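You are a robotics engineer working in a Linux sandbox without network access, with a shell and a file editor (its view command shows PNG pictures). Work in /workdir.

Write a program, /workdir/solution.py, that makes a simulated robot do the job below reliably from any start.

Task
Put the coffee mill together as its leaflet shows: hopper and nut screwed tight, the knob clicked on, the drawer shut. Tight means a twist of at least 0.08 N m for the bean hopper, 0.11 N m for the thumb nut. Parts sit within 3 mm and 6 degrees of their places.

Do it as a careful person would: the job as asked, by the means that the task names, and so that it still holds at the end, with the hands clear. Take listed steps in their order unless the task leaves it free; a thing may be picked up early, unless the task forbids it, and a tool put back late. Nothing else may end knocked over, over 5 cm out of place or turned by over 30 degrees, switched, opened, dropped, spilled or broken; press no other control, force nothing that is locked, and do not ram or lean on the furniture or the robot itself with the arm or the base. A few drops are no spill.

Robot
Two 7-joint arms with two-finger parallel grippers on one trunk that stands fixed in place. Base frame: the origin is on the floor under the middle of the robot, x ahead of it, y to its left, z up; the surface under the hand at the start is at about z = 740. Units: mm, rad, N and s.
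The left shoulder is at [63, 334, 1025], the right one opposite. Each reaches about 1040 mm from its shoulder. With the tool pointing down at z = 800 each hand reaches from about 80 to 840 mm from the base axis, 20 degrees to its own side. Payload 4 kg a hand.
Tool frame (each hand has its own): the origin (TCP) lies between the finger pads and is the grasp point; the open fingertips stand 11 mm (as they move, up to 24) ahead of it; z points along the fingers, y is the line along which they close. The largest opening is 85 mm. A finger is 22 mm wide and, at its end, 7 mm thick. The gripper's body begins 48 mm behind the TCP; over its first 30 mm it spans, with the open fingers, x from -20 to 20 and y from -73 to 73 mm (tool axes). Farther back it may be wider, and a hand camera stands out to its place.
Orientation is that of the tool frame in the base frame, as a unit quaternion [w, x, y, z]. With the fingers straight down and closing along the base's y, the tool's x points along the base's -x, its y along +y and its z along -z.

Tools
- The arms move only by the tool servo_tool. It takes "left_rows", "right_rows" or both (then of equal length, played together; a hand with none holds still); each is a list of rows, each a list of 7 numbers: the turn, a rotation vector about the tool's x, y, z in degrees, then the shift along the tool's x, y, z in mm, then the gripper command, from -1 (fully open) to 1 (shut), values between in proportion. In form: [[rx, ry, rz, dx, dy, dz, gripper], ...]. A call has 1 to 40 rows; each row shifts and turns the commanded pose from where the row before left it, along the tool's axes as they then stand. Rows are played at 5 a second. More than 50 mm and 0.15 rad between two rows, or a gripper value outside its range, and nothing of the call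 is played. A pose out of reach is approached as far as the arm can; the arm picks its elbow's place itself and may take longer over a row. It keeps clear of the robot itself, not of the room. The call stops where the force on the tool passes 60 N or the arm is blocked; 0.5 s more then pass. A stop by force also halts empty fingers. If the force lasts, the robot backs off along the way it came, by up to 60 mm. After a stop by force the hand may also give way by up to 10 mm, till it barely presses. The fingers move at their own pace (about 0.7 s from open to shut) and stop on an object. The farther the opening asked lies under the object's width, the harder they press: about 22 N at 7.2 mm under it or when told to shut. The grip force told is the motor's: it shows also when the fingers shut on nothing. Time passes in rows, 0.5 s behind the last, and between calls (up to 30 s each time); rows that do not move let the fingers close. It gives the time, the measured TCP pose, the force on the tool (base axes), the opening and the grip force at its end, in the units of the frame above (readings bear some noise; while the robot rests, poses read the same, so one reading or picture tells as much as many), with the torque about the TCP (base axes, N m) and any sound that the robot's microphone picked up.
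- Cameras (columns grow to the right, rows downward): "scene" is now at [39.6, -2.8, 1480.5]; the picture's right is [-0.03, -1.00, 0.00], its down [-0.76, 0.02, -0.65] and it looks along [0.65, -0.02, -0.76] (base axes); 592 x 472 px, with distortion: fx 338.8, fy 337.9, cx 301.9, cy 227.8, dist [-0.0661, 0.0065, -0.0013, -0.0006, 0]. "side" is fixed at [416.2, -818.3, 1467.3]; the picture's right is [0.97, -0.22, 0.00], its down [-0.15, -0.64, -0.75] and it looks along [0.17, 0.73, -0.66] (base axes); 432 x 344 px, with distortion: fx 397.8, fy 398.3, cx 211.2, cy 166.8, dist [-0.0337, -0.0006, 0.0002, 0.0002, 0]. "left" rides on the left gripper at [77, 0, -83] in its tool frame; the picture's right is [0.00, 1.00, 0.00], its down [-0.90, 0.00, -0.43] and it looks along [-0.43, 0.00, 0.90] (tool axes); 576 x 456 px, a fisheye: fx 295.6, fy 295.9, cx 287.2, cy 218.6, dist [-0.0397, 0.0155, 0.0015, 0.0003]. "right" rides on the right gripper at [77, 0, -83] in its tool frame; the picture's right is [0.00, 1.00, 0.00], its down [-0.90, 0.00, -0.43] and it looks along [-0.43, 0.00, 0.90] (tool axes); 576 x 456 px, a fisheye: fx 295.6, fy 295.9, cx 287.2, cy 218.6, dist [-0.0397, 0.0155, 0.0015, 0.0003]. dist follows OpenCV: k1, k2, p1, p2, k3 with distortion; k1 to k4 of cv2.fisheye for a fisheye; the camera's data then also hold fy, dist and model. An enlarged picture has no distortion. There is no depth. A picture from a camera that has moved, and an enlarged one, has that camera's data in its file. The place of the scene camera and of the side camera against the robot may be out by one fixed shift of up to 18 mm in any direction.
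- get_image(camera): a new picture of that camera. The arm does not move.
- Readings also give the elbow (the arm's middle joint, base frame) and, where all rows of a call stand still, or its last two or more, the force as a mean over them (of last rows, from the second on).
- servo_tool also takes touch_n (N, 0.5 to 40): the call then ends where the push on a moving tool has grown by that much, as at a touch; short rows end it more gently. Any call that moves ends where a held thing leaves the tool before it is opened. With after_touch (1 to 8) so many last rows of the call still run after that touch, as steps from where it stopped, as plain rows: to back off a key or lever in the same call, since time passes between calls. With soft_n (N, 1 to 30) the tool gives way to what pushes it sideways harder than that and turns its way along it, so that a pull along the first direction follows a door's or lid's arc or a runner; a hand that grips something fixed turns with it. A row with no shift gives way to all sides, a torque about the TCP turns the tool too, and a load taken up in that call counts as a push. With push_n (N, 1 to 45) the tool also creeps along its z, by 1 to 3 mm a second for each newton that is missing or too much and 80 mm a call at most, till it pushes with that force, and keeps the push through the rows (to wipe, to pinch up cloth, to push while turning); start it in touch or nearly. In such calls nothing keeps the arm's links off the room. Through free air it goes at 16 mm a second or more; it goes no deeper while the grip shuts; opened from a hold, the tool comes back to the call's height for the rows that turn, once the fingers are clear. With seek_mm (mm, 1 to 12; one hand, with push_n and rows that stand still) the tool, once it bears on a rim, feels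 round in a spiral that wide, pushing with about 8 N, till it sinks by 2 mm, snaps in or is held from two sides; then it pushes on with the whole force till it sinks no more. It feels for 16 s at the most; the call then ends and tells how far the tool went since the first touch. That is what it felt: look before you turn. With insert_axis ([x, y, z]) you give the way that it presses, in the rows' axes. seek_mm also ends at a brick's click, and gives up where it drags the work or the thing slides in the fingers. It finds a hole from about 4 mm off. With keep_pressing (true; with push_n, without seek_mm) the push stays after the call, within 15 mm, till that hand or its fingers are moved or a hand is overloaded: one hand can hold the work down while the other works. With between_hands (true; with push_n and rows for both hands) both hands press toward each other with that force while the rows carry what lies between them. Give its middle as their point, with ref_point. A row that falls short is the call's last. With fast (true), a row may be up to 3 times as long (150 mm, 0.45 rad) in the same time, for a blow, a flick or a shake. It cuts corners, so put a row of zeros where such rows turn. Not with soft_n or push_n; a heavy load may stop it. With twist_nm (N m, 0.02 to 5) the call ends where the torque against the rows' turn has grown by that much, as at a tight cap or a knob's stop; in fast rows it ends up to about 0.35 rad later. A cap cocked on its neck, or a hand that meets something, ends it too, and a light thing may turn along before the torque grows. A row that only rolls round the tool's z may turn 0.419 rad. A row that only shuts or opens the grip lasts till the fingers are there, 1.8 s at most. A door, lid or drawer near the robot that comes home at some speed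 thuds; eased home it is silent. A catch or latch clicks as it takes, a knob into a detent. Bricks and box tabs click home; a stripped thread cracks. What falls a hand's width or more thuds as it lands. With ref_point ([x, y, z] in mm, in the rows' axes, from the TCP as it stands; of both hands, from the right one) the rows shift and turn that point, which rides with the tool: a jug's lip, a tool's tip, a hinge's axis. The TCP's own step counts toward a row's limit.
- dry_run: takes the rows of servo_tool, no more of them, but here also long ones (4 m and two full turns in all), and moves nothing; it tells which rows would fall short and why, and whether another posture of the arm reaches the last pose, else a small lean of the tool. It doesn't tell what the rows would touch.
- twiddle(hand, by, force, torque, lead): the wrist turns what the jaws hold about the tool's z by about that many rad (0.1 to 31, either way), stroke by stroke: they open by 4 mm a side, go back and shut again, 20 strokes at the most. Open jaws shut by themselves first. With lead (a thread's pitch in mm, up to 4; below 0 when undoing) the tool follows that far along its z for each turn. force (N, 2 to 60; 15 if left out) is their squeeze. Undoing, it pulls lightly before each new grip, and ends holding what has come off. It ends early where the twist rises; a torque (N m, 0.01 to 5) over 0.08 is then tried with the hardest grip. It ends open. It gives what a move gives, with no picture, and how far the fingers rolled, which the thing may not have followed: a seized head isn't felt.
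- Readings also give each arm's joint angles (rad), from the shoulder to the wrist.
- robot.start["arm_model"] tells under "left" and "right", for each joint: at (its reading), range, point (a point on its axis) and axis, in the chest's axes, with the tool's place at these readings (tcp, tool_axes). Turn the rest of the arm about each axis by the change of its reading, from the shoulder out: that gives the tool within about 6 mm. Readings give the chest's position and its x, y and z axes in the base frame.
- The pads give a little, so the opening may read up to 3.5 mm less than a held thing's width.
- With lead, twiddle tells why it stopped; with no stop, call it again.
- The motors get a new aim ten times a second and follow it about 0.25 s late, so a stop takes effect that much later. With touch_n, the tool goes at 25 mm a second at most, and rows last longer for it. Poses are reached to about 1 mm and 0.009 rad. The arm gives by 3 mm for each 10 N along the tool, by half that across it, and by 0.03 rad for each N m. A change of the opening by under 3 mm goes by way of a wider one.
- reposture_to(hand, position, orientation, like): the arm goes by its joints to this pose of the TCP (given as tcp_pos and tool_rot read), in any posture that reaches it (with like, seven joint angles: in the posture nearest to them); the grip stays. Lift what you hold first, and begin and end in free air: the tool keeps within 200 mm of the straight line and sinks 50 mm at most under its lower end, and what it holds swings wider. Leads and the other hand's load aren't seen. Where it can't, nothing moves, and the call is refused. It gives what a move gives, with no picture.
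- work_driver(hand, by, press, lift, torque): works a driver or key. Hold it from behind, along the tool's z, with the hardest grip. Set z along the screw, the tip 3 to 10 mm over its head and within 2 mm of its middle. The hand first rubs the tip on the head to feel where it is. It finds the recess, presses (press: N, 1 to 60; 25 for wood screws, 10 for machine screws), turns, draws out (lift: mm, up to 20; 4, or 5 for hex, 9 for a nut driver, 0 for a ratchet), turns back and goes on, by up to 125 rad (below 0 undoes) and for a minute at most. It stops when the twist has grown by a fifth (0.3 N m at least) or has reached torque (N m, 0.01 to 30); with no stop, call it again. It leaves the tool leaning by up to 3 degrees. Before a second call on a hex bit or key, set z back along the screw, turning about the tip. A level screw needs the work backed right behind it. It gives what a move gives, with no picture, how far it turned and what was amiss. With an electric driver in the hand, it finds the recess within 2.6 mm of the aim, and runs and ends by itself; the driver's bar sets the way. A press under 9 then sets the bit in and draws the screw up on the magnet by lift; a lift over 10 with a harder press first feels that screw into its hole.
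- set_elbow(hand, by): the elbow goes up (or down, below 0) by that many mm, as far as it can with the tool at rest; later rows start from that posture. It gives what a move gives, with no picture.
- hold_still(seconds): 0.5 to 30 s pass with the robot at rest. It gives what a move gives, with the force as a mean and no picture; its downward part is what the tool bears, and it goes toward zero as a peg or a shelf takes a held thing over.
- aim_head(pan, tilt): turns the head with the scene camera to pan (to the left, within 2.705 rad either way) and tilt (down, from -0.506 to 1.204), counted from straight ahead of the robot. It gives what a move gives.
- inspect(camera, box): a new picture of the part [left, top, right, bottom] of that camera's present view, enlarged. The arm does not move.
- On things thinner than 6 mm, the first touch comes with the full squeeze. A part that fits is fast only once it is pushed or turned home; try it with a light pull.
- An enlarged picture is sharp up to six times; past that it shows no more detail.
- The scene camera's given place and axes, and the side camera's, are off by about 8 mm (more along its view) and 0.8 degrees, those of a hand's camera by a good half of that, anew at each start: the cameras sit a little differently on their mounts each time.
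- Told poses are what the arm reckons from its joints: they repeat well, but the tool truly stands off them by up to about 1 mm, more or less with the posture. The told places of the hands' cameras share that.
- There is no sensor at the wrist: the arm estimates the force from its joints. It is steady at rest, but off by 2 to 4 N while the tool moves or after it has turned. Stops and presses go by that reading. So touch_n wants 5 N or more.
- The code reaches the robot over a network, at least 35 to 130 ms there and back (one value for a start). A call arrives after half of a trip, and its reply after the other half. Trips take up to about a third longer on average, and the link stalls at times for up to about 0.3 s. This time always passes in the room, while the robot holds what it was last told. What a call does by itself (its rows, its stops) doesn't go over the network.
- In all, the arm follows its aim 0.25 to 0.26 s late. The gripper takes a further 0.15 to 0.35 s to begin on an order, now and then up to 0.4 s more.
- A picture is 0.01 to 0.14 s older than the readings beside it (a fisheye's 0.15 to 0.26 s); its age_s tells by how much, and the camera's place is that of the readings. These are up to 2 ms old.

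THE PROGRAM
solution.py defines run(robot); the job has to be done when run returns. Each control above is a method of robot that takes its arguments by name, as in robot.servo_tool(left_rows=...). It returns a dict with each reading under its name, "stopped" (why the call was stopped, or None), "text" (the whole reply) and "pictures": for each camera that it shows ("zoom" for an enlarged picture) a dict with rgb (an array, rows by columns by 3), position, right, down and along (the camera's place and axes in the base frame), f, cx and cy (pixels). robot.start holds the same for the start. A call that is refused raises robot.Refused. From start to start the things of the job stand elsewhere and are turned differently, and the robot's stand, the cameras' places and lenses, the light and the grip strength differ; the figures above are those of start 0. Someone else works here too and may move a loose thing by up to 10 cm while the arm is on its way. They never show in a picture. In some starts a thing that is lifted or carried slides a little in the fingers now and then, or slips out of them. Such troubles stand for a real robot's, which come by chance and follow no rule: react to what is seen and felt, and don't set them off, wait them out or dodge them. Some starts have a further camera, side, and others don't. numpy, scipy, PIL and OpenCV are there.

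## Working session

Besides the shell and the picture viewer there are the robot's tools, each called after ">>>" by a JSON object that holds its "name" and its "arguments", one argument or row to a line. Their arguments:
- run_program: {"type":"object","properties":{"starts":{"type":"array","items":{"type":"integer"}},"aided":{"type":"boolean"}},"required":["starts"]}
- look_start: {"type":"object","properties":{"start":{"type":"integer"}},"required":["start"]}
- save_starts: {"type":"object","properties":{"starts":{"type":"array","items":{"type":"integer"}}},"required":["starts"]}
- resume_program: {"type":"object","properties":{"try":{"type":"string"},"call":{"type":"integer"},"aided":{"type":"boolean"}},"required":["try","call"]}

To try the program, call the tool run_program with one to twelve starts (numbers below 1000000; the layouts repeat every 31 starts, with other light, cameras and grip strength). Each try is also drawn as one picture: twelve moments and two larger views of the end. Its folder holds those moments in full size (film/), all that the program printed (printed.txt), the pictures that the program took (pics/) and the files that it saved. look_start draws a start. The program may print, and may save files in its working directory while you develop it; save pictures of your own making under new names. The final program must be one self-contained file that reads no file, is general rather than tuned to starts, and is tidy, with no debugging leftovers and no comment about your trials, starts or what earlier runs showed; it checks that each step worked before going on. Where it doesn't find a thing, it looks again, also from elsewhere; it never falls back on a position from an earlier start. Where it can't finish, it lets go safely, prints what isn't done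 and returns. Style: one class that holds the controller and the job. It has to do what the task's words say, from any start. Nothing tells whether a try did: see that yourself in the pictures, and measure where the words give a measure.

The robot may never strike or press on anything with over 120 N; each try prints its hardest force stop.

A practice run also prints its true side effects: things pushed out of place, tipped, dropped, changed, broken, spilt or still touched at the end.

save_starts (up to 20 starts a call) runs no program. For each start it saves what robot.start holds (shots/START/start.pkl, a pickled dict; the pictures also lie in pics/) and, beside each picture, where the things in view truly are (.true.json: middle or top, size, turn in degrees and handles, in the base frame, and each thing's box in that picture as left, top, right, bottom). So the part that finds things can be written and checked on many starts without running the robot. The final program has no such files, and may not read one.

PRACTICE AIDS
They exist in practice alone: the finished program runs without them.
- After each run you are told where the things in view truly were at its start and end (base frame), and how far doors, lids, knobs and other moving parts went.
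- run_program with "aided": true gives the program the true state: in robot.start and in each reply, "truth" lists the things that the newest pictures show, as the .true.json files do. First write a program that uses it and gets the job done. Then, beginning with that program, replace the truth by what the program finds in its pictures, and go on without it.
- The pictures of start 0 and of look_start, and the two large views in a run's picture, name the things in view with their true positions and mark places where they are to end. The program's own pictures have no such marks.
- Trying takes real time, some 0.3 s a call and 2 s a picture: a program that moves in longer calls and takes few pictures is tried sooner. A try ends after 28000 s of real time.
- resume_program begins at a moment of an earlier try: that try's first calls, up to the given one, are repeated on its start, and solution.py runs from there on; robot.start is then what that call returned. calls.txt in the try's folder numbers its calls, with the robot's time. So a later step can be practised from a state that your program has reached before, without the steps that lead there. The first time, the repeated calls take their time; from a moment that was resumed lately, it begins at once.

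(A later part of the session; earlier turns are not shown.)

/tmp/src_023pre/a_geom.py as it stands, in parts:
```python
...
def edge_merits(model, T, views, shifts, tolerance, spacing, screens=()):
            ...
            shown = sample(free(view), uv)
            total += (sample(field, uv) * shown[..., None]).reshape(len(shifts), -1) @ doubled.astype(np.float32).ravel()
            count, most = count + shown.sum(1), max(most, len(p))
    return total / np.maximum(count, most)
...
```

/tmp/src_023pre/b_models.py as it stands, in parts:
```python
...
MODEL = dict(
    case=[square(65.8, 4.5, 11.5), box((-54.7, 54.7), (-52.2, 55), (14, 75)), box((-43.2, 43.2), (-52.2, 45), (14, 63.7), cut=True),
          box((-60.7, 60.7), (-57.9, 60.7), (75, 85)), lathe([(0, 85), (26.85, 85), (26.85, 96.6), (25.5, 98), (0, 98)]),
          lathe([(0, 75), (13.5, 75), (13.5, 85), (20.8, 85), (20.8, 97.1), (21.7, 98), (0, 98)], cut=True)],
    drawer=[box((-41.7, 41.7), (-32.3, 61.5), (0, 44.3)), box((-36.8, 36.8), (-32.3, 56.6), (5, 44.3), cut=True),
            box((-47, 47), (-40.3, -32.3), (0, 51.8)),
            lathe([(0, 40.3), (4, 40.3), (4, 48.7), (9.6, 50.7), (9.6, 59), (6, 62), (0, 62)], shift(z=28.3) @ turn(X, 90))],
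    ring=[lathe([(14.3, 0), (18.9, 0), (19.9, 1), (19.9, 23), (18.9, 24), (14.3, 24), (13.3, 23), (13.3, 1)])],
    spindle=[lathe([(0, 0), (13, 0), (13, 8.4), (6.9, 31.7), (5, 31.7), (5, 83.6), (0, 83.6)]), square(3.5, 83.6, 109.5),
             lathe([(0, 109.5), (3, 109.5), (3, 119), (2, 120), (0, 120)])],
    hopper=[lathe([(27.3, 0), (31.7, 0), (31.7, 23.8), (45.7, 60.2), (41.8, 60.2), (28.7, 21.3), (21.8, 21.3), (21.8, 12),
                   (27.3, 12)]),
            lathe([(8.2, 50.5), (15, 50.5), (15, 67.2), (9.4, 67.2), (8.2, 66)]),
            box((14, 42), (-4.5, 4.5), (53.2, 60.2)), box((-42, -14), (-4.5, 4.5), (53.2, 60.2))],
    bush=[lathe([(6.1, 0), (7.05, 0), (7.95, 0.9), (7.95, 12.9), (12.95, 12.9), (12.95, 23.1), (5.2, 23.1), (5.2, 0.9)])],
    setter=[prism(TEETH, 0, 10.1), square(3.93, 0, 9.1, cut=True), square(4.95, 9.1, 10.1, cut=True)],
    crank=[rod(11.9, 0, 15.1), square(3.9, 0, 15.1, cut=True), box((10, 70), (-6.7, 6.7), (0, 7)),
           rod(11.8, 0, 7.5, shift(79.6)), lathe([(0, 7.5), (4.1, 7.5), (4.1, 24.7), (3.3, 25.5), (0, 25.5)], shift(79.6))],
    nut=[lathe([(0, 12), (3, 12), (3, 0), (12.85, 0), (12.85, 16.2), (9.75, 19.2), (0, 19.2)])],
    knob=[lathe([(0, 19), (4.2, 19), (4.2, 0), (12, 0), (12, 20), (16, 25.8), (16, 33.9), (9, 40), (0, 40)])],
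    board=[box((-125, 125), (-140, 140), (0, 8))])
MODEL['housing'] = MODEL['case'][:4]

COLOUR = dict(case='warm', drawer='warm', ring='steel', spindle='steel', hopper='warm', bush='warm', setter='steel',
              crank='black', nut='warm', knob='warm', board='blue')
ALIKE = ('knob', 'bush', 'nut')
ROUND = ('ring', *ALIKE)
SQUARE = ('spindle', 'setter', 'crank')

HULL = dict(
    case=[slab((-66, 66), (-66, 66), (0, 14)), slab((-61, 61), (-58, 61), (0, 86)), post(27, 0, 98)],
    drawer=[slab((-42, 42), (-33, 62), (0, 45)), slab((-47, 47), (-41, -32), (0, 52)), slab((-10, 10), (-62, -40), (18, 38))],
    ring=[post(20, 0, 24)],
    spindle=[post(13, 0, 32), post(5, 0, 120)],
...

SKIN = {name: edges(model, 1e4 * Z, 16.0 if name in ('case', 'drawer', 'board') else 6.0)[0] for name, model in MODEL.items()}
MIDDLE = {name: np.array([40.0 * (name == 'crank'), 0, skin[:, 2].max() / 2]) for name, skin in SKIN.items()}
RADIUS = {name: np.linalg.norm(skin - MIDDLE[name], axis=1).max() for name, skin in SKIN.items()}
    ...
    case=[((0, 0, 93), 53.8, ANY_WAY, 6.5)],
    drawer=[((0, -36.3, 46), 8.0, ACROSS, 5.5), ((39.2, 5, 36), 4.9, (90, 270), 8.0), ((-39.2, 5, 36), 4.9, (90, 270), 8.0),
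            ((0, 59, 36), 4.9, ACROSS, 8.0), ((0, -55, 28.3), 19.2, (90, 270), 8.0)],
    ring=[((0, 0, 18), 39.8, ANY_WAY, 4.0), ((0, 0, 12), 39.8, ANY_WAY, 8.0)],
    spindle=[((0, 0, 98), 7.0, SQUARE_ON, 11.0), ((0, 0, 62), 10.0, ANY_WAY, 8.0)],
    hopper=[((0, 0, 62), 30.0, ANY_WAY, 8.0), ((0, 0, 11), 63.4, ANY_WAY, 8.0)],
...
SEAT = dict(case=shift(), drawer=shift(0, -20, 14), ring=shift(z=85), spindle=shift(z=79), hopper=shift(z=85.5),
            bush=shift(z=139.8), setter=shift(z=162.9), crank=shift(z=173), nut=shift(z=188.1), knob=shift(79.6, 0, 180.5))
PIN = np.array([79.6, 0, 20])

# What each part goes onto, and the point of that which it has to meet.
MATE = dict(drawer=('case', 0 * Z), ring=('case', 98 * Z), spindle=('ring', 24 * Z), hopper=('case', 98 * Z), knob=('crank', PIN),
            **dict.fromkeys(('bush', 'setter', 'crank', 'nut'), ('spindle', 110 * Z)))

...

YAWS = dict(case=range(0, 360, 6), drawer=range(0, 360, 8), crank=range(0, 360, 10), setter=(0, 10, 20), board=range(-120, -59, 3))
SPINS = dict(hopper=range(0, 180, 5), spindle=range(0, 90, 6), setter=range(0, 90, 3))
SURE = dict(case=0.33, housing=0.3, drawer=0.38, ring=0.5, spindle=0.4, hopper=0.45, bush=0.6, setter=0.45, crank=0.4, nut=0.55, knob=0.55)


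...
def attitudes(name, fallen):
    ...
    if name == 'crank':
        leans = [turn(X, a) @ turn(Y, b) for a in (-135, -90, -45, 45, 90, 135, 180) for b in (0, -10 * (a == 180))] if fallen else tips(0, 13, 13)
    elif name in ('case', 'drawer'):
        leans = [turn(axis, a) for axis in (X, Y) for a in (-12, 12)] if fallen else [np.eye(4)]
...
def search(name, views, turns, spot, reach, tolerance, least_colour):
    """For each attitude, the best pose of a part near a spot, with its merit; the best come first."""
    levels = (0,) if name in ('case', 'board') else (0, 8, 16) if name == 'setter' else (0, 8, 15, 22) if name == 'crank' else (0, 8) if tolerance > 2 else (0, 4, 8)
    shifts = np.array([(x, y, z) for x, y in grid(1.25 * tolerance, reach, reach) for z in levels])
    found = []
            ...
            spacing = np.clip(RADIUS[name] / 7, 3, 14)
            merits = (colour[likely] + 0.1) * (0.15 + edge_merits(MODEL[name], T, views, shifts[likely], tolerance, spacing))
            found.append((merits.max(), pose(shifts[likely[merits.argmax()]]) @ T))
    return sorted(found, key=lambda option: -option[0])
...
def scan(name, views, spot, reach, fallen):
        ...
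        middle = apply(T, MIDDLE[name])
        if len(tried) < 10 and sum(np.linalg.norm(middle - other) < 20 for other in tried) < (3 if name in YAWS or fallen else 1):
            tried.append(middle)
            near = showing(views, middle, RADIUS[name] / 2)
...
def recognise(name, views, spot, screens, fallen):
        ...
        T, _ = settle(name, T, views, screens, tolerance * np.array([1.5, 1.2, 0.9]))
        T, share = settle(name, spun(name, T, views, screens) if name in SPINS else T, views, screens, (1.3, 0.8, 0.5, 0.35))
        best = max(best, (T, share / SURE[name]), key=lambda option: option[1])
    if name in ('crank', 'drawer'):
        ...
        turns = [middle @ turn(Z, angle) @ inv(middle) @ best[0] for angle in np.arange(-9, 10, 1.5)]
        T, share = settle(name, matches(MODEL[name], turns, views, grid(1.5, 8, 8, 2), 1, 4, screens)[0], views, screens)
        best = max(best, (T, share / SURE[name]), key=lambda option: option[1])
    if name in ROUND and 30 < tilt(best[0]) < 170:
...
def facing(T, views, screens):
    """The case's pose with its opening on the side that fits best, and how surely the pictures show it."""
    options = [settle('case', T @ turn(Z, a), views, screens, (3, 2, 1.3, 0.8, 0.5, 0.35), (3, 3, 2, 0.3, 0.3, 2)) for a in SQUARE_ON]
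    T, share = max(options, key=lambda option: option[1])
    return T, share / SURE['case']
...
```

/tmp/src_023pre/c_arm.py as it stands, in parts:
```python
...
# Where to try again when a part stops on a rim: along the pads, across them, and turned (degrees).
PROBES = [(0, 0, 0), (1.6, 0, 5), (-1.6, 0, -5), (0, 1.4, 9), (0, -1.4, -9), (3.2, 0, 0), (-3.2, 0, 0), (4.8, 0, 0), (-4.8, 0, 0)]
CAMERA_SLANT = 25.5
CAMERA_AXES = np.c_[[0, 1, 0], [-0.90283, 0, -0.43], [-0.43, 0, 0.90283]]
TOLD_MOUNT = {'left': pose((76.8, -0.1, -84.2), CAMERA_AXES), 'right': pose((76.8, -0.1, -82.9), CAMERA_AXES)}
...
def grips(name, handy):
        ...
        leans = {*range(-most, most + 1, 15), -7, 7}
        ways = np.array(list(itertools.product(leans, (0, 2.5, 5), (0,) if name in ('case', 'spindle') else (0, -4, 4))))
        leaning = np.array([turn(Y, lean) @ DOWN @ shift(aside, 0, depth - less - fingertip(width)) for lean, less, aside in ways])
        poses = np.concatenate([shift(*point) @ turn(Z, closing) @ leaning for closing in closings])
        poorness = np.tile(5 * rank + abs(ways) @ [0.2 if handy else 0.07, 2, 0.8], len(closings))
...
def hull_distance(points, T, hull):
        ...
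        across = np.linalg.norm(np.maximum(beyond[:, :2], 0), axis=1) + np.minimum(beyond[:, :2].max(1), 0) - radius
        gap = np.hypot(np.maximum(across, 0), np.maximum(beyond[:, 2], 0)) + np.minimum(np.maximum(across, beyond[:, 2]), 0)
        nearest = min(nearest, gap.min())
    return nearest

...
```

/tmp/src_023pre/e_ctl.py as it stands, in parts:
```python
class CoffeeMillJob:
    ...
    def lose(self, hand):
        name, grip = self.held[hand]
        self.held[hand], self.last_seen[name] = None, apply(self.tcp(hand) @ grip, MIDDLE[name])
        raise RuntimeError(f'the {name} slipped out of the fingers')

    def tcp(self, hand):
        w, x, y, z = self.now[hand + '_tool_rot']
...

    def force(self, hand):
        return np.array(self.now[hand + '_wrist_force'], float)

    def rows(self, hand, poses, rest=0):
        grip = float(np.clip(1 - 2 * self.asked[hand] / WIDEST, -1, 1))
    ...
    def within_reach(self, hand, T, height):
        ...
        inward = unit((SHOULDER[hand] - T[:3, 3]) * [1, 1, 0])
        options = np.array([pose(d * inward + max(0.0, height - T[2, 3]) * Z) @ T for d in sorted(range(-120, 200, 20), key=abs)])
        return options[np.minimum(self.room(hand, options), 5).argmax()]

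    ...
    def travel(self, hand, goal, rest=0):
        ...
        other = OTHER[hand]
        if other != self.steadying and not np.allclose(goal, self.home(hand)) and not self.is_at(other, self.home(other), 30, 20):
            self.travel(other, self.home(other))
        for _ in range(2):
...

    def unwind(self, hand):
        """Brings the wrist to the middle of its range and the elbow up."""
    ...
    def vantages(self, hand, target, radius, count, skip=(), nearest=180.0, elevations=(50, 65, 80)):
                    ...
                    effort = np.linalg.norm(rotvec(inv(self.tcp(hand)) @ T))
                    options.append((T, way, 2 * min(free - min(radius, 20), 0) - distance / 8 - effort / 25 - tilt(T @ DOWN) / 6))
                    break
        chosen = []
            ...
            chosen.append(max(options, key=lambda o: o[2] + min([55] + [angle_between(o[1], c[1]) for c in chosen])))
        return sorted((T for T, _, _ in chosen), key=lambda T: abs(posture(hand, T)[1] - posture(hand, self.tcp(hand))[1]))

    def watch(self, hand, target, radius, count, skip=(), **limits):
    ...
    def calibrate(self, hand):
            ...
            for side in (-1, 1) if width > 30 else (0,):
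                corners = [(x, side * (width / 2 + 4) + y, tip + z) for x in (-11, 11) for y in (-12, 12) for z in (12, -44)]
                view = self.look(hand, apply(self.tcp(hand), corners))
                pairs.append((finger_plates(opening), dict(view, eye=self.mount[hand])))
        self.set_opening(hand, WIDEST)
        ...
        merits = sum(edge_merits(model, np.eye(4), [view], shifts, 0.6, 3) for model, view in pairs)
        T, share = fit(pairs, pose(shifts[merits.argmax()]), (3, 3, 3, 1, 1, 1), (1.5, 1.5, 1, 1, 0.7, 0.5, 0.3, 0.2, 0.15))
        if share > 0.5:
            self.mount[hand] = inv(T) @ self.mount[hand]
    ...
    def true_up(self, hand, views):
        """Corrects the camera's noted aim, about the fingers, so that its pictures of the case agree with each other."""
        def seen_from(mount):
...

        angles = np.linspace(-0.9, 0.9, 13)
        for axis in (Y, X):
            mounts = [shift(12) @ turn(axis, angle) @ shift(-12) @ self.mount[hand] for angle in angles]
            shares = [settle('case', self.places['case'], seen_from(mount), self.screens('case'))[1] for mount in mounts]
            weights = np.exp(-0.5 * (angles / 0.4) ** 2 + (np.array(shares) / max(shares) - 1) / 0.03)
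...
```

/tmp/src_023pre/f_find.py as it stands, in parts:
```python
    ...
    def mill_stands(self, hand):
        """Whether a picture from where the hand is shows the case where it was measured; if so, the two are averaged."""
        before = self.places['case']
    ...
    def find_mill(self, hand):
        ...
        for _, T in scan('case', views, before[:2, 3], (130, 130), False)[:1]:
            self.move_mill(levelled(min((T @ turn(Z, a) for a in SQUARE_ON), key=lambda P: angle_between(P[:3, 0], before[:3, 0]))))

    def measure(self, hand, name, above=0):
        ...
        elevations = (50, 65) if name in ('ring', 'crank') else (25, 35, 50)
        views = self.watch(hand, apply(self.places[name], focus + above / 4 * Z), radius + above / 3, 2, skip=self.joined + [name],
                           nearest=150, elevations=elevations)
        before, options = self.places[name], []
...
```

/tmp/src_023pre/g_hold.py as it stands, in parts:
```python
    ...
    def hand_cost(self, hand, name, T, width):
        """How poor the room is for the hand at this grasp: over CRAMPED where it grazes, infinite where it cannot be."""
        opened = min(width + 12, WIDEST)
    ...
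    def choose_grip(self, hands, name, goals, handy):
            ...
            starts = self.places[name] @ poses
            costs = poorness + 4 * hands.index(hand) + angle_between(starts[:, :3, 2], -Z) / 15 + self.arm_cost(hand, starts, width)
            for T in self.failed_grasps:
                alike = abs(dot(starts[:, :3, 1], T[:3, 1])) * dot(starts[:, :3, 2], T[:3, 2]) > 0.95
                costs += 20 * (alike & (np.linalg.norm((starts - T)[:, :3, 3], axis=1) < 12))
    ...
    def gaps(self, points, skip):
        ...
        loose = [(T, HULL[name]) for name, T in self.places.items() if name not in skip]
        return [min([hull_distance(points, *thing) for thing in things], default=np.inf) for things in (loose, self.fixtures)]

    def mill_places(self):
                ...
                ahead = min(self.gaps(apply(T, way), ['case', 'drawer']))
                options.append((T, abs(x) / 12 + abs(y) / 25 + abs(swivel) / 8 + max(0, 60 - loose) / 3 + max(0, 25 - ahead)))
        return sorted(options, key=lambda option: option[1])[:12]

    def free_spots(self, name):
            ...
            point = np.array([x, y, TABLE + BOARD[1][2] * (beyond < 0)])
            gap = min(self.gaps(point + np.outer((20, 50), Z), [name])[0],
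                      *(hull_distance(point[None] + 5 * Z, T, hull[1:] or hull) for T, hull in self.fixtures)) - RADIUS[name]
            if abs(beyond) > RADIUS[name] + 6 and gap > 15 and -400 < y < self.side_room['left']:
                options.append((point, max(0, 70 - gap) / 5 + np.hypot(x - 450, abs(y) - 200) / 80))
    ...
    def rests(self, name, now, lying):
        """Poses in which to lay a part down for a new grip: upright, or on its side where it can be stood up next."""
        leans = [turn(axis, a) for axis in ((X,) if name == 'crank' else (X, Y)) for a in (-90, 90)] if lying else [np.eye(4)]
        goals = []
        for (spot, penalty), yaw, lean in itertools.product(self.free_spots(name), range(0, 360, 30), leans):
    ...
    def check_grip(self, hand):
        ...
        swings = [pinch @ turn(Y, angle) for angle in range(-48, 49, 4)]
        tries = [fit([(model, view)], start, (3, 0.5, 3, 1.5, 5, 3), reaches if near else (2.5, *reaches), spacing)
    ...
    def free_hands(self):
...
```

```bash
cd /workdir; cat > /tmp/tidy.py <<'E'
import sys; sys.path.insert(0,'dev')
from ed import Ed
with Ed('a_geom.py') as e:
    e.rep("""            total += (sample(field, uv) * shown[..., None]).reshape(len(shifts), -1) @ doubled.astype(np.float32).ravel()
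""","""            found = (sample(field, uv) * shown[..., None]).reshape(len(shifts), -1)
            total += found @ doubled.astype(np.float32).ravel()
""")
with Ed('b_models.py') as e:
    e.cut("    case=[square(65.8, 4.5, 11.5)","    board=[box((-125","""    case=[square(65.8, 4.5, 11.5),
          box((-54.7, 54.7), (-52.2, 55), (14, 75)),
          box((-43.2, 43.2), (-52.2, 45), (14, 63.7), cut=True),
          box((-60.7, 60.7), (-57.9, 60.7), (75, 85)),
          lathe([(0, 85), (26.85, 85), (26.85, 96.6), (25.5, 98), (0, 98)]),
          lathe([(0, 75), (13.5, 75), (13.5, 85), (20.8, 85), (20.8, 97.1), (21.7, 98), (0, 98)], cut=True)],
    drawer=[box((-41.7, 41.7), (-32.3, 61.5), (0, 44.3)),
            box((-36.8, 36.8), (-32.3, 56.6), (5, 44.3), cut=True),
            box((-47, 47), (-40.3, -32.3), (0, 51.8)),
            lathe([(0, 40.3), (4, 40.3), (4, 48.7), (9.6, 50.7), (9.6, 59), (6, 62), (0, 62)],
                  shift(z=28.3) @ turn(X, 90))],
    ring=[lathe([(14.3, 0), (18.9, 0), (19.9, 1), (19.9, 23), (18.9, 24), (14.3, 24), (13.3, 23), (13.3, 1)])],
    spindle=[lathe([(0, 0), (13, 0), (13, 8.4), (6.9, 31.7), (5, 31.7), (5, 83.6), (0, 83.6)]),
             square(3.5, 83.6, 109.5),
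             lathe([(0, 109.5), (3, 109.5), (3, 119), (2, 120), (0, 120)])],
    hopper=[lathe([(27.3, 0), (31.7, 0), (31.7, 23.8), (45.7, 60.2), (41.8, 60.2), (28.7, 21.3), (21.8, 21.3),
                   (21.8, 12), (27.3, 12)]),
            lathe([(8.2, 50.5), (15, 50.5), (15, 67.2), (9.4, 67.2), (8.2, 66)]),
            box((14, 42), (-4.5, 4.5), (53.2, 60.2)),
            box((-42, -14), (-4.5, 4.5), (53.2, 60.2))],
    bush=[lathe([(6.1, 0), (7.05, 0), (7.95, 0.9), (7.95, 12.9), (12.95, 12.9), (12.95, 23.1), (5.2, 23.1),
                 (5.2, 0.9)])],
    setter=[prism(TEETH, 0, 10.1), square(3.93, 0, 9.1, cut=True), square(4.95, 9.1, 10.1, cut=True)],
    crank=[rod(11.9, 0, 15.1),
           square(3.9, 0, 15.1, cut=True),
           box((10, 70), (-6.7, 6.7), (0, 7)),
           rod(11.8, 0, 7.5, shift(79.6)),
           lathe([(0, 7.5), (4.1, 7.5), (4.1, 24.7), (3.3, 25.5), (0, 25.5)], shift(79.6))],
    nut=[lathe([(0, 12), (3, 12), (3, 0), (12.85, 0), (12.85, 16.2), (9.75, 19.2), (0, 19.2)])],
    knob=[lathe([(0, 19), (4.2, 19), (4.2, 0), (12, 0), (12, 20), (16, 25.8), (16, 33.9), (9, 40), (0, 40)])],
""")
    e.rep("""slab((-47, 47), (-41, -32), (0, 52)), slab((-10, 10)""","""slab((-47, 47), (-41, -32), (0, 52)),
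            slab((-10, 10)""")
    e.rep("""else 6.0)[0] for name, model in MODEL.items()}""","""else 6.0)[0]
        for name, model in MODEL.items()}""")
    e.rep("""    drawer=[((0, -36.3, 46), 8.0, ACROSS, 5.5), ((39.2, 5, 36), 4.9, (90, 270), 8.0), ((-39.2, 5, 36), 4.9, (90, 270), 8.0),
            ((0, 59, 36), 4.9, ACROSS, 8.0), ((0, -55, 28.3), 19.2, (90, 270), 8.0)],
""","""    drawer=[((0, -36.3, 46), 8.0, ACROSS, 5.5), ((39.2, 5, 36), 4.9, (90, 270), 8.0),
            ((-39.2, 5, 36), 4.9, (90, 270), 8.0), ((0, 59, 36), 4.9, ACROSS, 8.0),
            ((0, -55, 28.3), 19.2, (90, 270), 8.0)],
""")
    e.rep("""nut=shift(z=188.1), knob=shift(79.6""","""nut=shift(z=188.1),
            knob=shift(79.6""")
    e.rep("""hopper=('case', 98 * Z), knob=('crank', PIN),
            **dict""","""hopper=('case', 98 * Z),
            knob=('crank', PIN), **dict""")
    e.rep("""setter=(0, 10, 20), board=range(-120, -59, 3))""","""setter=(0, 10, 20),
            board=range(-120, -59, 3))""")
    e.rep("""SURE = dict(case=0.33, housing=0.3, drawer=0.38, ring=0.5, spindle=0.4, hopper=0.45, bush=0.6, setter=0.45, crank=0.4, nut=0.55, knob=0.55)
""","""
# The share of a part's edges that leaves no doubt, and the heights over the table at which a part may stand.
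SURE = dict(case=0.33, housing=0.3, drawer=0.38, ring=0.5, spindle=0.4, hopper=0.45, bush=0.6, setter=0.45, crank=0.4,
            nut=0.55, knob=0.55)
LEVELS = dict(case=(0,), board=(0,), setter=(0, 8, 16), crank=(0, 8, 15, 22))
""")
    e.rep("""        leans = [turn(X, a) @ turn(Y, b) for a in (-135, -90, -45, 45, 90, 135, 180) for b in (0, -10 * (a == 180))] if fallen else tips(0, 13, 13)
""","""        rolled = [turn(X, a) for a in (-135, -90, -45, 45, 90, 135, 180)] + [turn(X, 180) @ turn(Y, -10)]
        leans = rolled if fallen else tips(0, 13, 13)
""")
    e.rep("""    levels = (0,) if name in ('case', 'board') else (0, 8, 16) if name == 'setter' else (0, 8, 15, 22) if name == 'crank' else (0, 8) if tolerance > 2 else (0, 4, 8)
""","""    levels = LEVELS.get(name, (0, 8) if tolerance > 2 else (0, 4, 8))
""")
    e.rep("""            merits = (colour[likely] + 0.1) * (0.15 + edge_merits(MODEL[name], T, views, shifts[likely], tolerance, spacing))
""","""            shape = edge_merits(MODEL[name], T, views, shifts[likely], tolerance, spacing)
            merits = (colour[likely] + 0.1) * (0.15 + shape)
""")
    e.rep("""        if len(tried) < 10 and sum(np.linalg.norm(middle - other) < 20 for other in tried) < (3 if name in YAWS or fallen else 1):
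""","""        tried_here = sum(np.linalg.norm(middle - other) < 20 for other in tried)
        if len(tried) < 10 and tried_here < (3 if name in YAWS or fallen else 1):
""")
    e.rep("""        T, share = settle(name, spun(name, T, views, screens) if name in SPINS else T, views, screens, (1.3, 0.8, 0.5, 0.35))
""","""        T = spun(name, T, views, screens) if name in SPINS else T
        T, share = settle(name, T, views, screens, (1.3, 0.8, 0.5, 0.35))
""")
    e.rep("""        T, share = settle(name, matches(MODEL[name], turns, views, grid(1.5, 8, 8, 2), 1, 4, screens)[0], views, screens)
""","""        T = matches(MODEL[name], turns, views, grid(1.5, 8, 8, 2), 1, 4, screens)[0]
        T, share = settle(name, T, views, screens)
""")
    e.rep("""    options = [settle('case', T @ turn(Z, a), views, screens, (3, 2, 1.3, 0.8, 0.5, 0.35), (3, 3, 2, 0.3, 0.3, 2)) for a in SQUARE_ON]
""","""    options = [settle('case', T @ turn(Z, a), views, screens, slack=(3, 3, 2, 0.3, 0.3, 2)) for a in SQUARE_ON]
""")
with Ed('c_arm.py') as e:
    e.rep("""(0, -1.4, -9), (3.2, 0, 0)""","""(0, -1.4, -9),
          (3.2, 0, 0)""")
    e.rep("""(-4.8, 0, 0)]
CAMERA_SLANT""","""(-4.8, 0, 0)]

CAMERA_SLANT""")
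    e.rep("""        ways = np.array(list(itertools.product(leans, (0, 2.5, 5), (0,) if name in ('case', 'spindle') else (0, -4, 4))))
        leaning = np.array([turn(Y, lean) @ DOWN @ shift(aside, 0, depth - less - fingertip(width)) for lean, less, aside in ways])
""","""        asides = (0,) if name in ('case', 'spindle') else (0, -4, 4)
        ways = np.array(list(itertools.product(leans, (0, 2.5, 5), asides)))
        leaning = np.array([turn(Y, lean) @ DOWN @ shift(aside, 0, depth - less - fingertip(width))
                            for lean, less, aside in ways])
""")
    e.rep("""        gap = np.hypot(np.maximum(across, 0), np.maximum(beyond[:, 2], 0)) + np.minimum(np.maximum(across, beyond[:, 2]), 0)
        nearest = min(nearest, gap.min())
""","""        outside = np.hypot(np.maximum(across, 0), np.maximum(beyond[:, 2], 0))
        nearest = min(nearest, (outside + np.minimum(np.maximum(across, beyond[:, 2]), 0)).min())
""")
with Ed('e_ctl.py') as e:
    e.rep("""        options = np.array([pose(d * inward + max(0.0, height - T[2, 3]) * Z) @ T for d in sorted(range(-120, 200, 20), key=abs)])
""","""        rise = max(0.0, height - T[2, 3]) * Z
        options = np.array([pose(d * inward + rise) @ T for d in sorted(range(-120, 200, 20), key=abs)])
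""")
    e.rep("""        if other != self.steadying and not np.allclose(goal, self.home(hand)) and not self.is_at(other, self.home(other), 30, 20):
""","""        if other != self.steadying and not np.allclose(goal, self.home(hand)) and not self.is_home(other):
""")
    e.rep("""    def unwind(self, hand):""","""    def is_home(self, hand):
        return self.is_at(hand, self.home(hand), 30, 20)

    def unwind(self, hand):""")
    e.rep("""                    options.append((T, way, 2 * min(free - min(radius, 20), 0) - distance / 8 - effort / 25 - tilt(T @ DOWN) / 6))
""","""                    hidden = max(min(radius, 20) - free, 0)
                    options.append((T, way, -2 * hidden - distance / 8 - effort / 25 - tilt(T @ DOWN) / 6))
""")
    e.rep("""        return sorted((T for T, _, _ in chosen), key=lambda T: abs(posture(hand, T)[1] - posture(hand, self.tcp(hand))[1]))
""","""        roll = posture(hand, self.tcp(hand))[1]
        return sorted((T for T, _, _ in chosen), key=lambda T: abs(posture(hand, T)[1] - roll))
""")
    e.rep("""                corners = [(x, side * (width / 2 + 4) + y, tip + z) for x in (-11, 11) for y in (-12, 12) for z in (12, -44)]
""","""                corners = [(x, side * (width / 2 + 4) + y, tip + z)
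                           for x in (-11, 11) for y in (-12, 12) for z in (12, -44)]
""")
    e.rep("""        T, share = fit(pairs, pose(shifts[merits.argmax()]), (3, 3, 3, 1, 1, 1), (1.5, 1.5, 1, 1, 0.7, 0.5, 0.3, 0.2, 0.15))
""","""        reaches = (1.5, 1.5, 1, 1, 0.7, 0.5, 0.3, 0.2, 0.15)
        T, share = fit(pairs, pose(shifts[merits.argmax()]), (3, 3, 3, 1, 1, 1), reaches)
""")
    e.rep('''"""Corrects the camera's noted aim, about the fingers, so that its pictures of the case agree with each other."""''','''"""Corrects the camera's noted aim, about the fingers, till its pictures of the case agree."""''')
    e.rep("""        angles = np.linspace(-0.9, 0.9, 13)
""","""        angles, screens = np.linspace(-0.9, 0.9, 13), self.screens('case')
""")
    e.rep("""seen_from(mount), self.screens('case'))[1]""","""seen_from(mount), screens)[1]""")
with Ed('f_find.py') as e:
    e.rep('''"""Whether a picture from where the hand is shows the case where it was measured; if so, the two are averaged."""''','''"""Whether a picture from where the hand is shows the case as it was measured; if so, the two are averaged."""''')
    e.rep("""            self.move_mill(levelled(min((T @ turn(Z, a) for a in SQUARE_ON), key=lambda P: angle_between(P[:3, 0], before[:3, 0]))))
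""","""            turns = [T @ turn(Z, angle) for angle in SQUARE_ON]
            self.move_mill(levelled(min(turns, key=lambda P: angle_between(P[:3, 0], before[:3, 0]))))
""")
    e.rep("""radius + above / 3, 2, skip=self.joined + [name],
                           nearest=150,""","""radius + above / 3, 2,
                           skip=self.joined + [name], nearest=150,""")
with Ed('g_hold.py') as e:
    e.rep('''"""How poor the room is for the hand at this grasp: over CRAMPED where it grazes, infinite where it cannot be."""''','''"""How poor the room is for the hand at this grasp: over CRAMPED where it grazes, infinite where it collides."""''')
    e.rep("""            costs = poorness + 4 * hands.index(hand) + angle_between(starts[:, :3, 2], -Z) / 15 + self.arm_cost(hand, starts, width)
""","""            costs = poorness + 4 * hands.index(hand) + angle_between(starts[:, :3, 2], -Z) / 15
            costs += self.arm_cost(hand, starts, width)
""")
    e.rep("""default=np.inf) for things in (loose, self.fixtures)]""","""default=np.inf)
                for things in (loose, self.fixtures)]""")
    e.rep("""                options.append((T, abs(x) / 12 + abs(y) / 25 + abs(swivel) / 8 + max(0, 60 - loose) / 3 + max(0, 25 - ahead)))
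""","""                crowding = max(0, 60 - loose) / 3 + max(0, 25 - ahead)
                options.append((T, abs(x) / 12 + abs(y) / 25 + abs(swivel) / 8 + crowding))
""")
    e.rep("""            gap = min(self.gaps(point + np.outer((20, 50), Z), [name])[0],
                      *(hull_distance(point[None] + 5 * Z, T, hull[1:] or hull) for T, hull in self.fixtures)) - RADIUS[name]
""","""            fixed = min(hull_distance(point[None] + 5 * Z, T, hull[1:] or hull) for T, hull in self.fixtures)
            gap = min(self.gaps(point + np.outer((20, 50), Z), [name])[0], fixed) - RADIUS[name]
""")
    e.rep("""        leans = [turn(axis, a) for axis in ((X,) if name == 'crank' else (X, Y)) for a in (-90, 90)] if lying else [np.eye(4)]
""","""        axes = (X,) if name == 'crank' else (X, Y)
        leans = [turn(axis, a) for axis in axes for a in (-90, 90)] if lying else [np.eye(4)]
""")
    e.rep("""        tries = [fit([(model, view)], start, (3, 0.5, 3, 1.5, 5, 3), reaches if near else (2.5, *reaches), spacing)
                 for near, starts in ((True, matches(model, swings, [view], shifts, 0.7, 2 * spacing)[:3]), (False, swings[6:19]))
                 for start in starts]
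""","""        likeliest = matches(model, swings, [view], shifts, 0.7, 2 * spacing)[:3]
        tries = [fit([(model, view)], start, (3, 0.5, 3, 1.5, 5, 3), its_reaches, spacing)
                 for starts, its_reaches in ((likeliest, reaches), (swings[6:19], (2.5, *reaches))) for start in starts]
""")
    e.rep("""        name, grip = self.held[hand]
        near = self.obstacles([other for other in self.places if other not in self.joined])
        rises = [rise for rise in range(30, 140, 10)
                 if all(hull_distance(apply(shift(z=rise) @ self.held_pose(hand), SKIN[name]), *thing) > 5 for thing in near)]
""","""        skin = apply(self.held_pose(hand), SKIN[self.held[hand][0]])
        near = self.obstacles([other for other in self.places if other not in self.joined])
        rises = [rise for rise in range(30, 140, 10)
                 if all(hull_distance(skin + rise * Z, *thing) > 5 for thing in near)]
""")
    e.rep('''"""Lowers the held part onto a pose, or that far beyond, till it touches; gives how far above the pose it stops."""''','''"""Lowers the held part onto a pose, or that far beyond, till it touches; gives how far above it it stops."""''')
    e.rep("""        as_it_hangs = [(shift(z=spot[2] - TABLE) @ resting(name, turn(Z, yaw) @ pose(rotation=now[:3, :3]), spot), 20 + penalty)
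                       for spot, penalty in spots for yaw in range(0, 360, 45)]
""","""        hanging = [turn(Z, yaw) @ pose(rotation=now[:3, :3]) for yaw in range(0, 360, 45)]
        as_it_hangs = [(shift(z=spot[2] - TABLE) @ resting(name, attitude, spot), 20 + penalty)
                       for spot, penalty in spots for attitude in hanging]
""")
    e.rep("""if not self.is_at(hand, self.home(hand), 30, 20):""","""if not self.is_home(hand):""")
with Ed('h_job.py') as e:
    e.rep("""key=lambda hand: self.is_at(hand, self.home(hand), 30, 20))""","""key=self.is_home)""")
    e.rep("""            self.places['drawer'] = matches(MODEL['drawer'], [case @ SEAT['drawer']], views, ways, 1.2, 4, self.screens('drawer'))[0]
""","""            shut = case @ SEAT['drawer']
            self.places['drawer'] = matches(MODEL['drawer'], [shut], views, ways, 1.2, 4, self.screens('drawer'))[0]
""")
    e.rep("""            self.places['drawer'] = case @ SEAT['drawer']
            self.asked[hand] = 0.0
""","""            self.places['drawer'] = shut
""")
    e.rep("""            arcs = [[crank @ turn(Z, a) @ shift(PIN[0], 0, height + fingertip(width)) @ turn(Z, flip) @ DOWN for a in angles]
                    for flip in ACROSS]
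""","""            on_pin = shift(PIN[0], 0, height + fingertip(width))
            arcs = [[crank @ turn(Z, a) @ on_pin @ turn(Z, flip) @ DOWN for a in angles] for flip in ACROSS]
""")
    e.rep("""        whole = MODEL['crank'] + (placed(MODEL['knob'], inv(SEAT['crank']) @ SEAT['knob']) if 'knob' in self.joined else [])
""","""        knob = placed(MODEL['knob'], inv(SEAT['crank']) @ SEAT['knob']) if 'knob' in self.joined else []
""")
    e.rep("matches(whole, turns","matches(MODEL['crank'] + knob, turns")
    e.rep("""        merit, helper, self.fork = self.best_fork(self.places['crank'])
        say('  fork', helper, merit)
""","""        _, helper, self.fork = self.best_fork(self.places['crank'])
        say('  fork', helper, _)
""")
E
python3 /tmp/tidy.py && awk 'length>120 && $0 !~ /^ *say\(/ {print FILENAME":"FNR": "length": "$0}' src/*.py; cat dev/fake.py | head -60
```

```text
# kinematic mock: checks the planning logic without physics or pictures
exec(open('/workdir/dev/off.py').read())
import traceback
L=pickle.load(open('/workdir/dev/layouts.pkl','rb'))
LOG=[]
def say(*a): LOG.append(' '.join(map(str,a)))
def matches(model,poses,*a,**k): return poses if len(poses)<100 else [J.crank_true()]
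def facing(T,*a): return T,1.5
def spun(name,T,*a): return T
def where(): return '/'+'/'.join([f.name for f in traceback.extract_stack() if f.filename=='/tmp/all.py' and f.name not in ('play','move','travel','reach','<lambda>')][-2:])
class Robot:
    class Refused(Exception): pass
    start=dict(pictures={})
class Fake(CoffeeMillJob):
    def __init__(s,seed):
        super().__init__(Robot());T,s.fixtures,s.side_room=L[seed];s.rng=np.random.default_rng(seed)
        s.places={}
        for n,t in T.items():
            if n in HULL:
                R=turn(Z,t['yaw'])@turn(X,t['tilt']);P=resting(n,R,t['centre']);s.places[n]=shift(z=max(0,t['centre'][2]-apply(P,MIDDLE[n])[2]))@P
        s.T={h:s.home(h) for h in HANDS};s.op={h:85. for h in HANDS};s.width=0;s.time=0;s.low=[];s.now['clock']=0
        for h in HANDS: s.now[h+'_gripper_force']=0;s.now[h+'_joint angles']=[0];s.now[h+'_wrist_force']=[0,0,0]
        s.sync()
    def sync(s):
        for h in HANDS: s.now[h+'_elbow']=SHOULDER[h]+300*Z
    def true(s,n): return ''
    def crank_true(s): return s.places['crank']
    def tcp(s,h): return s.T[h]
    def opening(s,h): return s.op[h]
    def call(s,tool,**a):
        s.calls+=1
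        if s.calls>2500: raise TimeoutError
        if tool=='twiddle':
            return {'fingers rolled':20,'stopped':'torque asked','text':''}
        for h in HANDS:
            for r in a.get(h+'_rows',[]):
                if np.linalg.norm(r[3:6])>50 or np.radians(np.linalg.norm(r[:3]))>(.419 if abs(r[0])+abs(r[1])<1e-6 else .15): raise Robot.Refused(f'row {r}')
                s.T[h]=s.T[h]@pose(r[3:6],Rotation.from_rotvec(np.radians(r[:3])).as_matrix());s.time+=.2
                s.op[h]=max((1-r[6])*42.5,s.width if r[6]>.999 and s.picking==h else s.pinched[h] if s.held[h] else 0)
                room=s.room(h,s.T[h])
                if room<-10: s.low.append(('room',h,round(room),s.label+where()))
            if a.get(h+'_rows') and not a.get('touch_n') and len(a[h+'_rows'])>6:
                gap=s.clearances(h,[s.T[h]],hand_points(s.op[h]),at_once=True).min()
                if gap<-.6: s.low.append(('gap',h,round(gap),s.label+where()))
        s.clicked=True;s.time+=.7;s.now['clock']=s.time
        return dict(stopped=None,text='click',heard='click')
    picking=None
    def pick(s,hand,name,grip,width,views):
        s.width,s.picking=width,hand
        try: super().pick(hand,name,grip,width,views)
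        finally: s.picking=None
    def look(s,*a,**k): return {}
    def watch(s,hand,target,radius,count,*a,**k):
        v=super().watch(hand,target,radius,count,*a,**k)
        if len(v)<count: s.low.append(('noview',hand,s.label))
        return v
    def identify(s,name,*a): return s.places[name],1.5,name
    def refine(s,name,*a):
        if name in s.joined and name in PROUD and s.label!='x' and s.home_part==name: return shift(z=s.places['case'][2,3]+SEAT[name][2,3]-s.places[name][2,3])@s.places[name],.8
        return s.places[name],.8
```

```bash
cd /workdir; export OMP_NUM_THREADS=1 OPENBLAS_NUM_THREADS=1; (timeout 280 python3 dev/fake.py 9 > /tmp/f9.txt 2>&1 &) ; cat > dev/lint.py <<'E'
import ast,sys,builtins,re
src=open(sys.argv[1]).read(); t=ast.parse(src)
top=set()
for n in t.body:
    if isinstance(n,(ast.FunctionDef,ast.ClassDef)): top.add(n.name)
    elif isinstance(n,ast.Assign):
        for x in ast.walk(n):
            if isinstance(x,ast.Name) and isinstance(x.ctx,ast.Store) and any(x in ast.walk(tt) for tt in n.targets): top.add(x.id)
    elif isinstance(n,(ast.Import,ast.ImportFrom)):
        for a in n.names: top.add(a.asname or a.name)
loads={x.id for x in ast.walk(t) if isinstance(x,ast.Name) and isinstance(x.ctx,ast.Load)}
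print('unused top', top-loads)
attrs={x.attr for x in ast.walk(t) if isinstance(x,ast.Attribute) and isinstance(x.ctx,ast.Load)}
cls=[n for n in t.body if isinstance(n,ast.ClassDef)][0]
print('unused methods',{f.name for f in cls.body if isinstance(f,ast.FunctionDef)}-attrs)
for f in [*t.body,*cls.body]:
    if isinstance(f,ast.FunctionDef):
        st={x.id for x in ast.walk(f) if isinstance(x,ast.Name) and isinstance(x.ctx,ast.Store)}|{a.arg for x in ast.walk(f) if isinstance(x,ast.arguments) for a in x.args+x.kwonlyargs+[y for y in (x.vararg,x.kwarg) if y]}|{x.name for x in ast.walk(f) if isinstance(x,(ast.FunctionDef,ast.ExceptHandler)) and x is not f and x.name}
        ld={x.id for x in ast.walk(f) if isinstance(x,ast.Name) and isinstance(x.ctx,ast.Load)}
        if st-ld-{'_','self'}: print('unused in',f.name,st-ld-{'_','self'})
        if ld-st-top-set(dir(builtins)): print('UNDEFINED in',f.name,ld-st-top-set(dir(builtins)))
E
cat src/[a-z]_*.py | grep -vE '^ *(say\(|self\.snap\()' > /tmp/final_try.py; python3 dev/lint.py /tmp/final_try.py; timeout 280 python3 dev/fake.py 14 | tail -8; sleep 5; tail -8 /tmp/f9.txt
```

```text
unused top {'run'}
unused methods {'__init__', 'force'}
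The coffee mill is put together.
14 52s sim 929 case L, drawer L, ring L, spindle L, hopper L, bush L staged, bush R, setter R, crank R, nut R, knob R, ['  fork left 27.0'] {}
The coffee mill is put together.
9 26s sim 839 case R, drawer L, ring L, spindle L, hopper L, bush R, setter R, crank R staged, crank R, nut R, knob R, ['  fork right 30.0'] {}
```

```bash
cd /workdir; python3 - <<'E'
import sys; sys.path.insert(0,'dev')
from ed import Ed
with Ed('e_ctl.py') as e:
    e.rep("""    def force(self, hand):
        return np.array(self.now[hand + '_wrist_force'], float)

""","")
for f,a in (('dev/main.py',"    def true(self, n):"),('dev/fake.py',"    def true(s,n):")):
    t=open(f).read(); assert t.count(a)==1
    open(f,'w').write(t.replace(a,"    def force(self, hand): return np.array(self.now[hand + '_wrist_force'], float)\n"+a))
E
rm -rf /tmp/src_023; cp -r src /tmp/src_023; dev/build.sh 6500 dev/main.py; df -h /workdir | tail -1; free -g | head -2
```

```text
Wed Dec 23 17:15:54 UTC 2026
/dev/vda        252G  6.9G   75G   9% /
               total        used        free      shared  buff/cache   available
Mem:               3           0           3           0           0           3
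```

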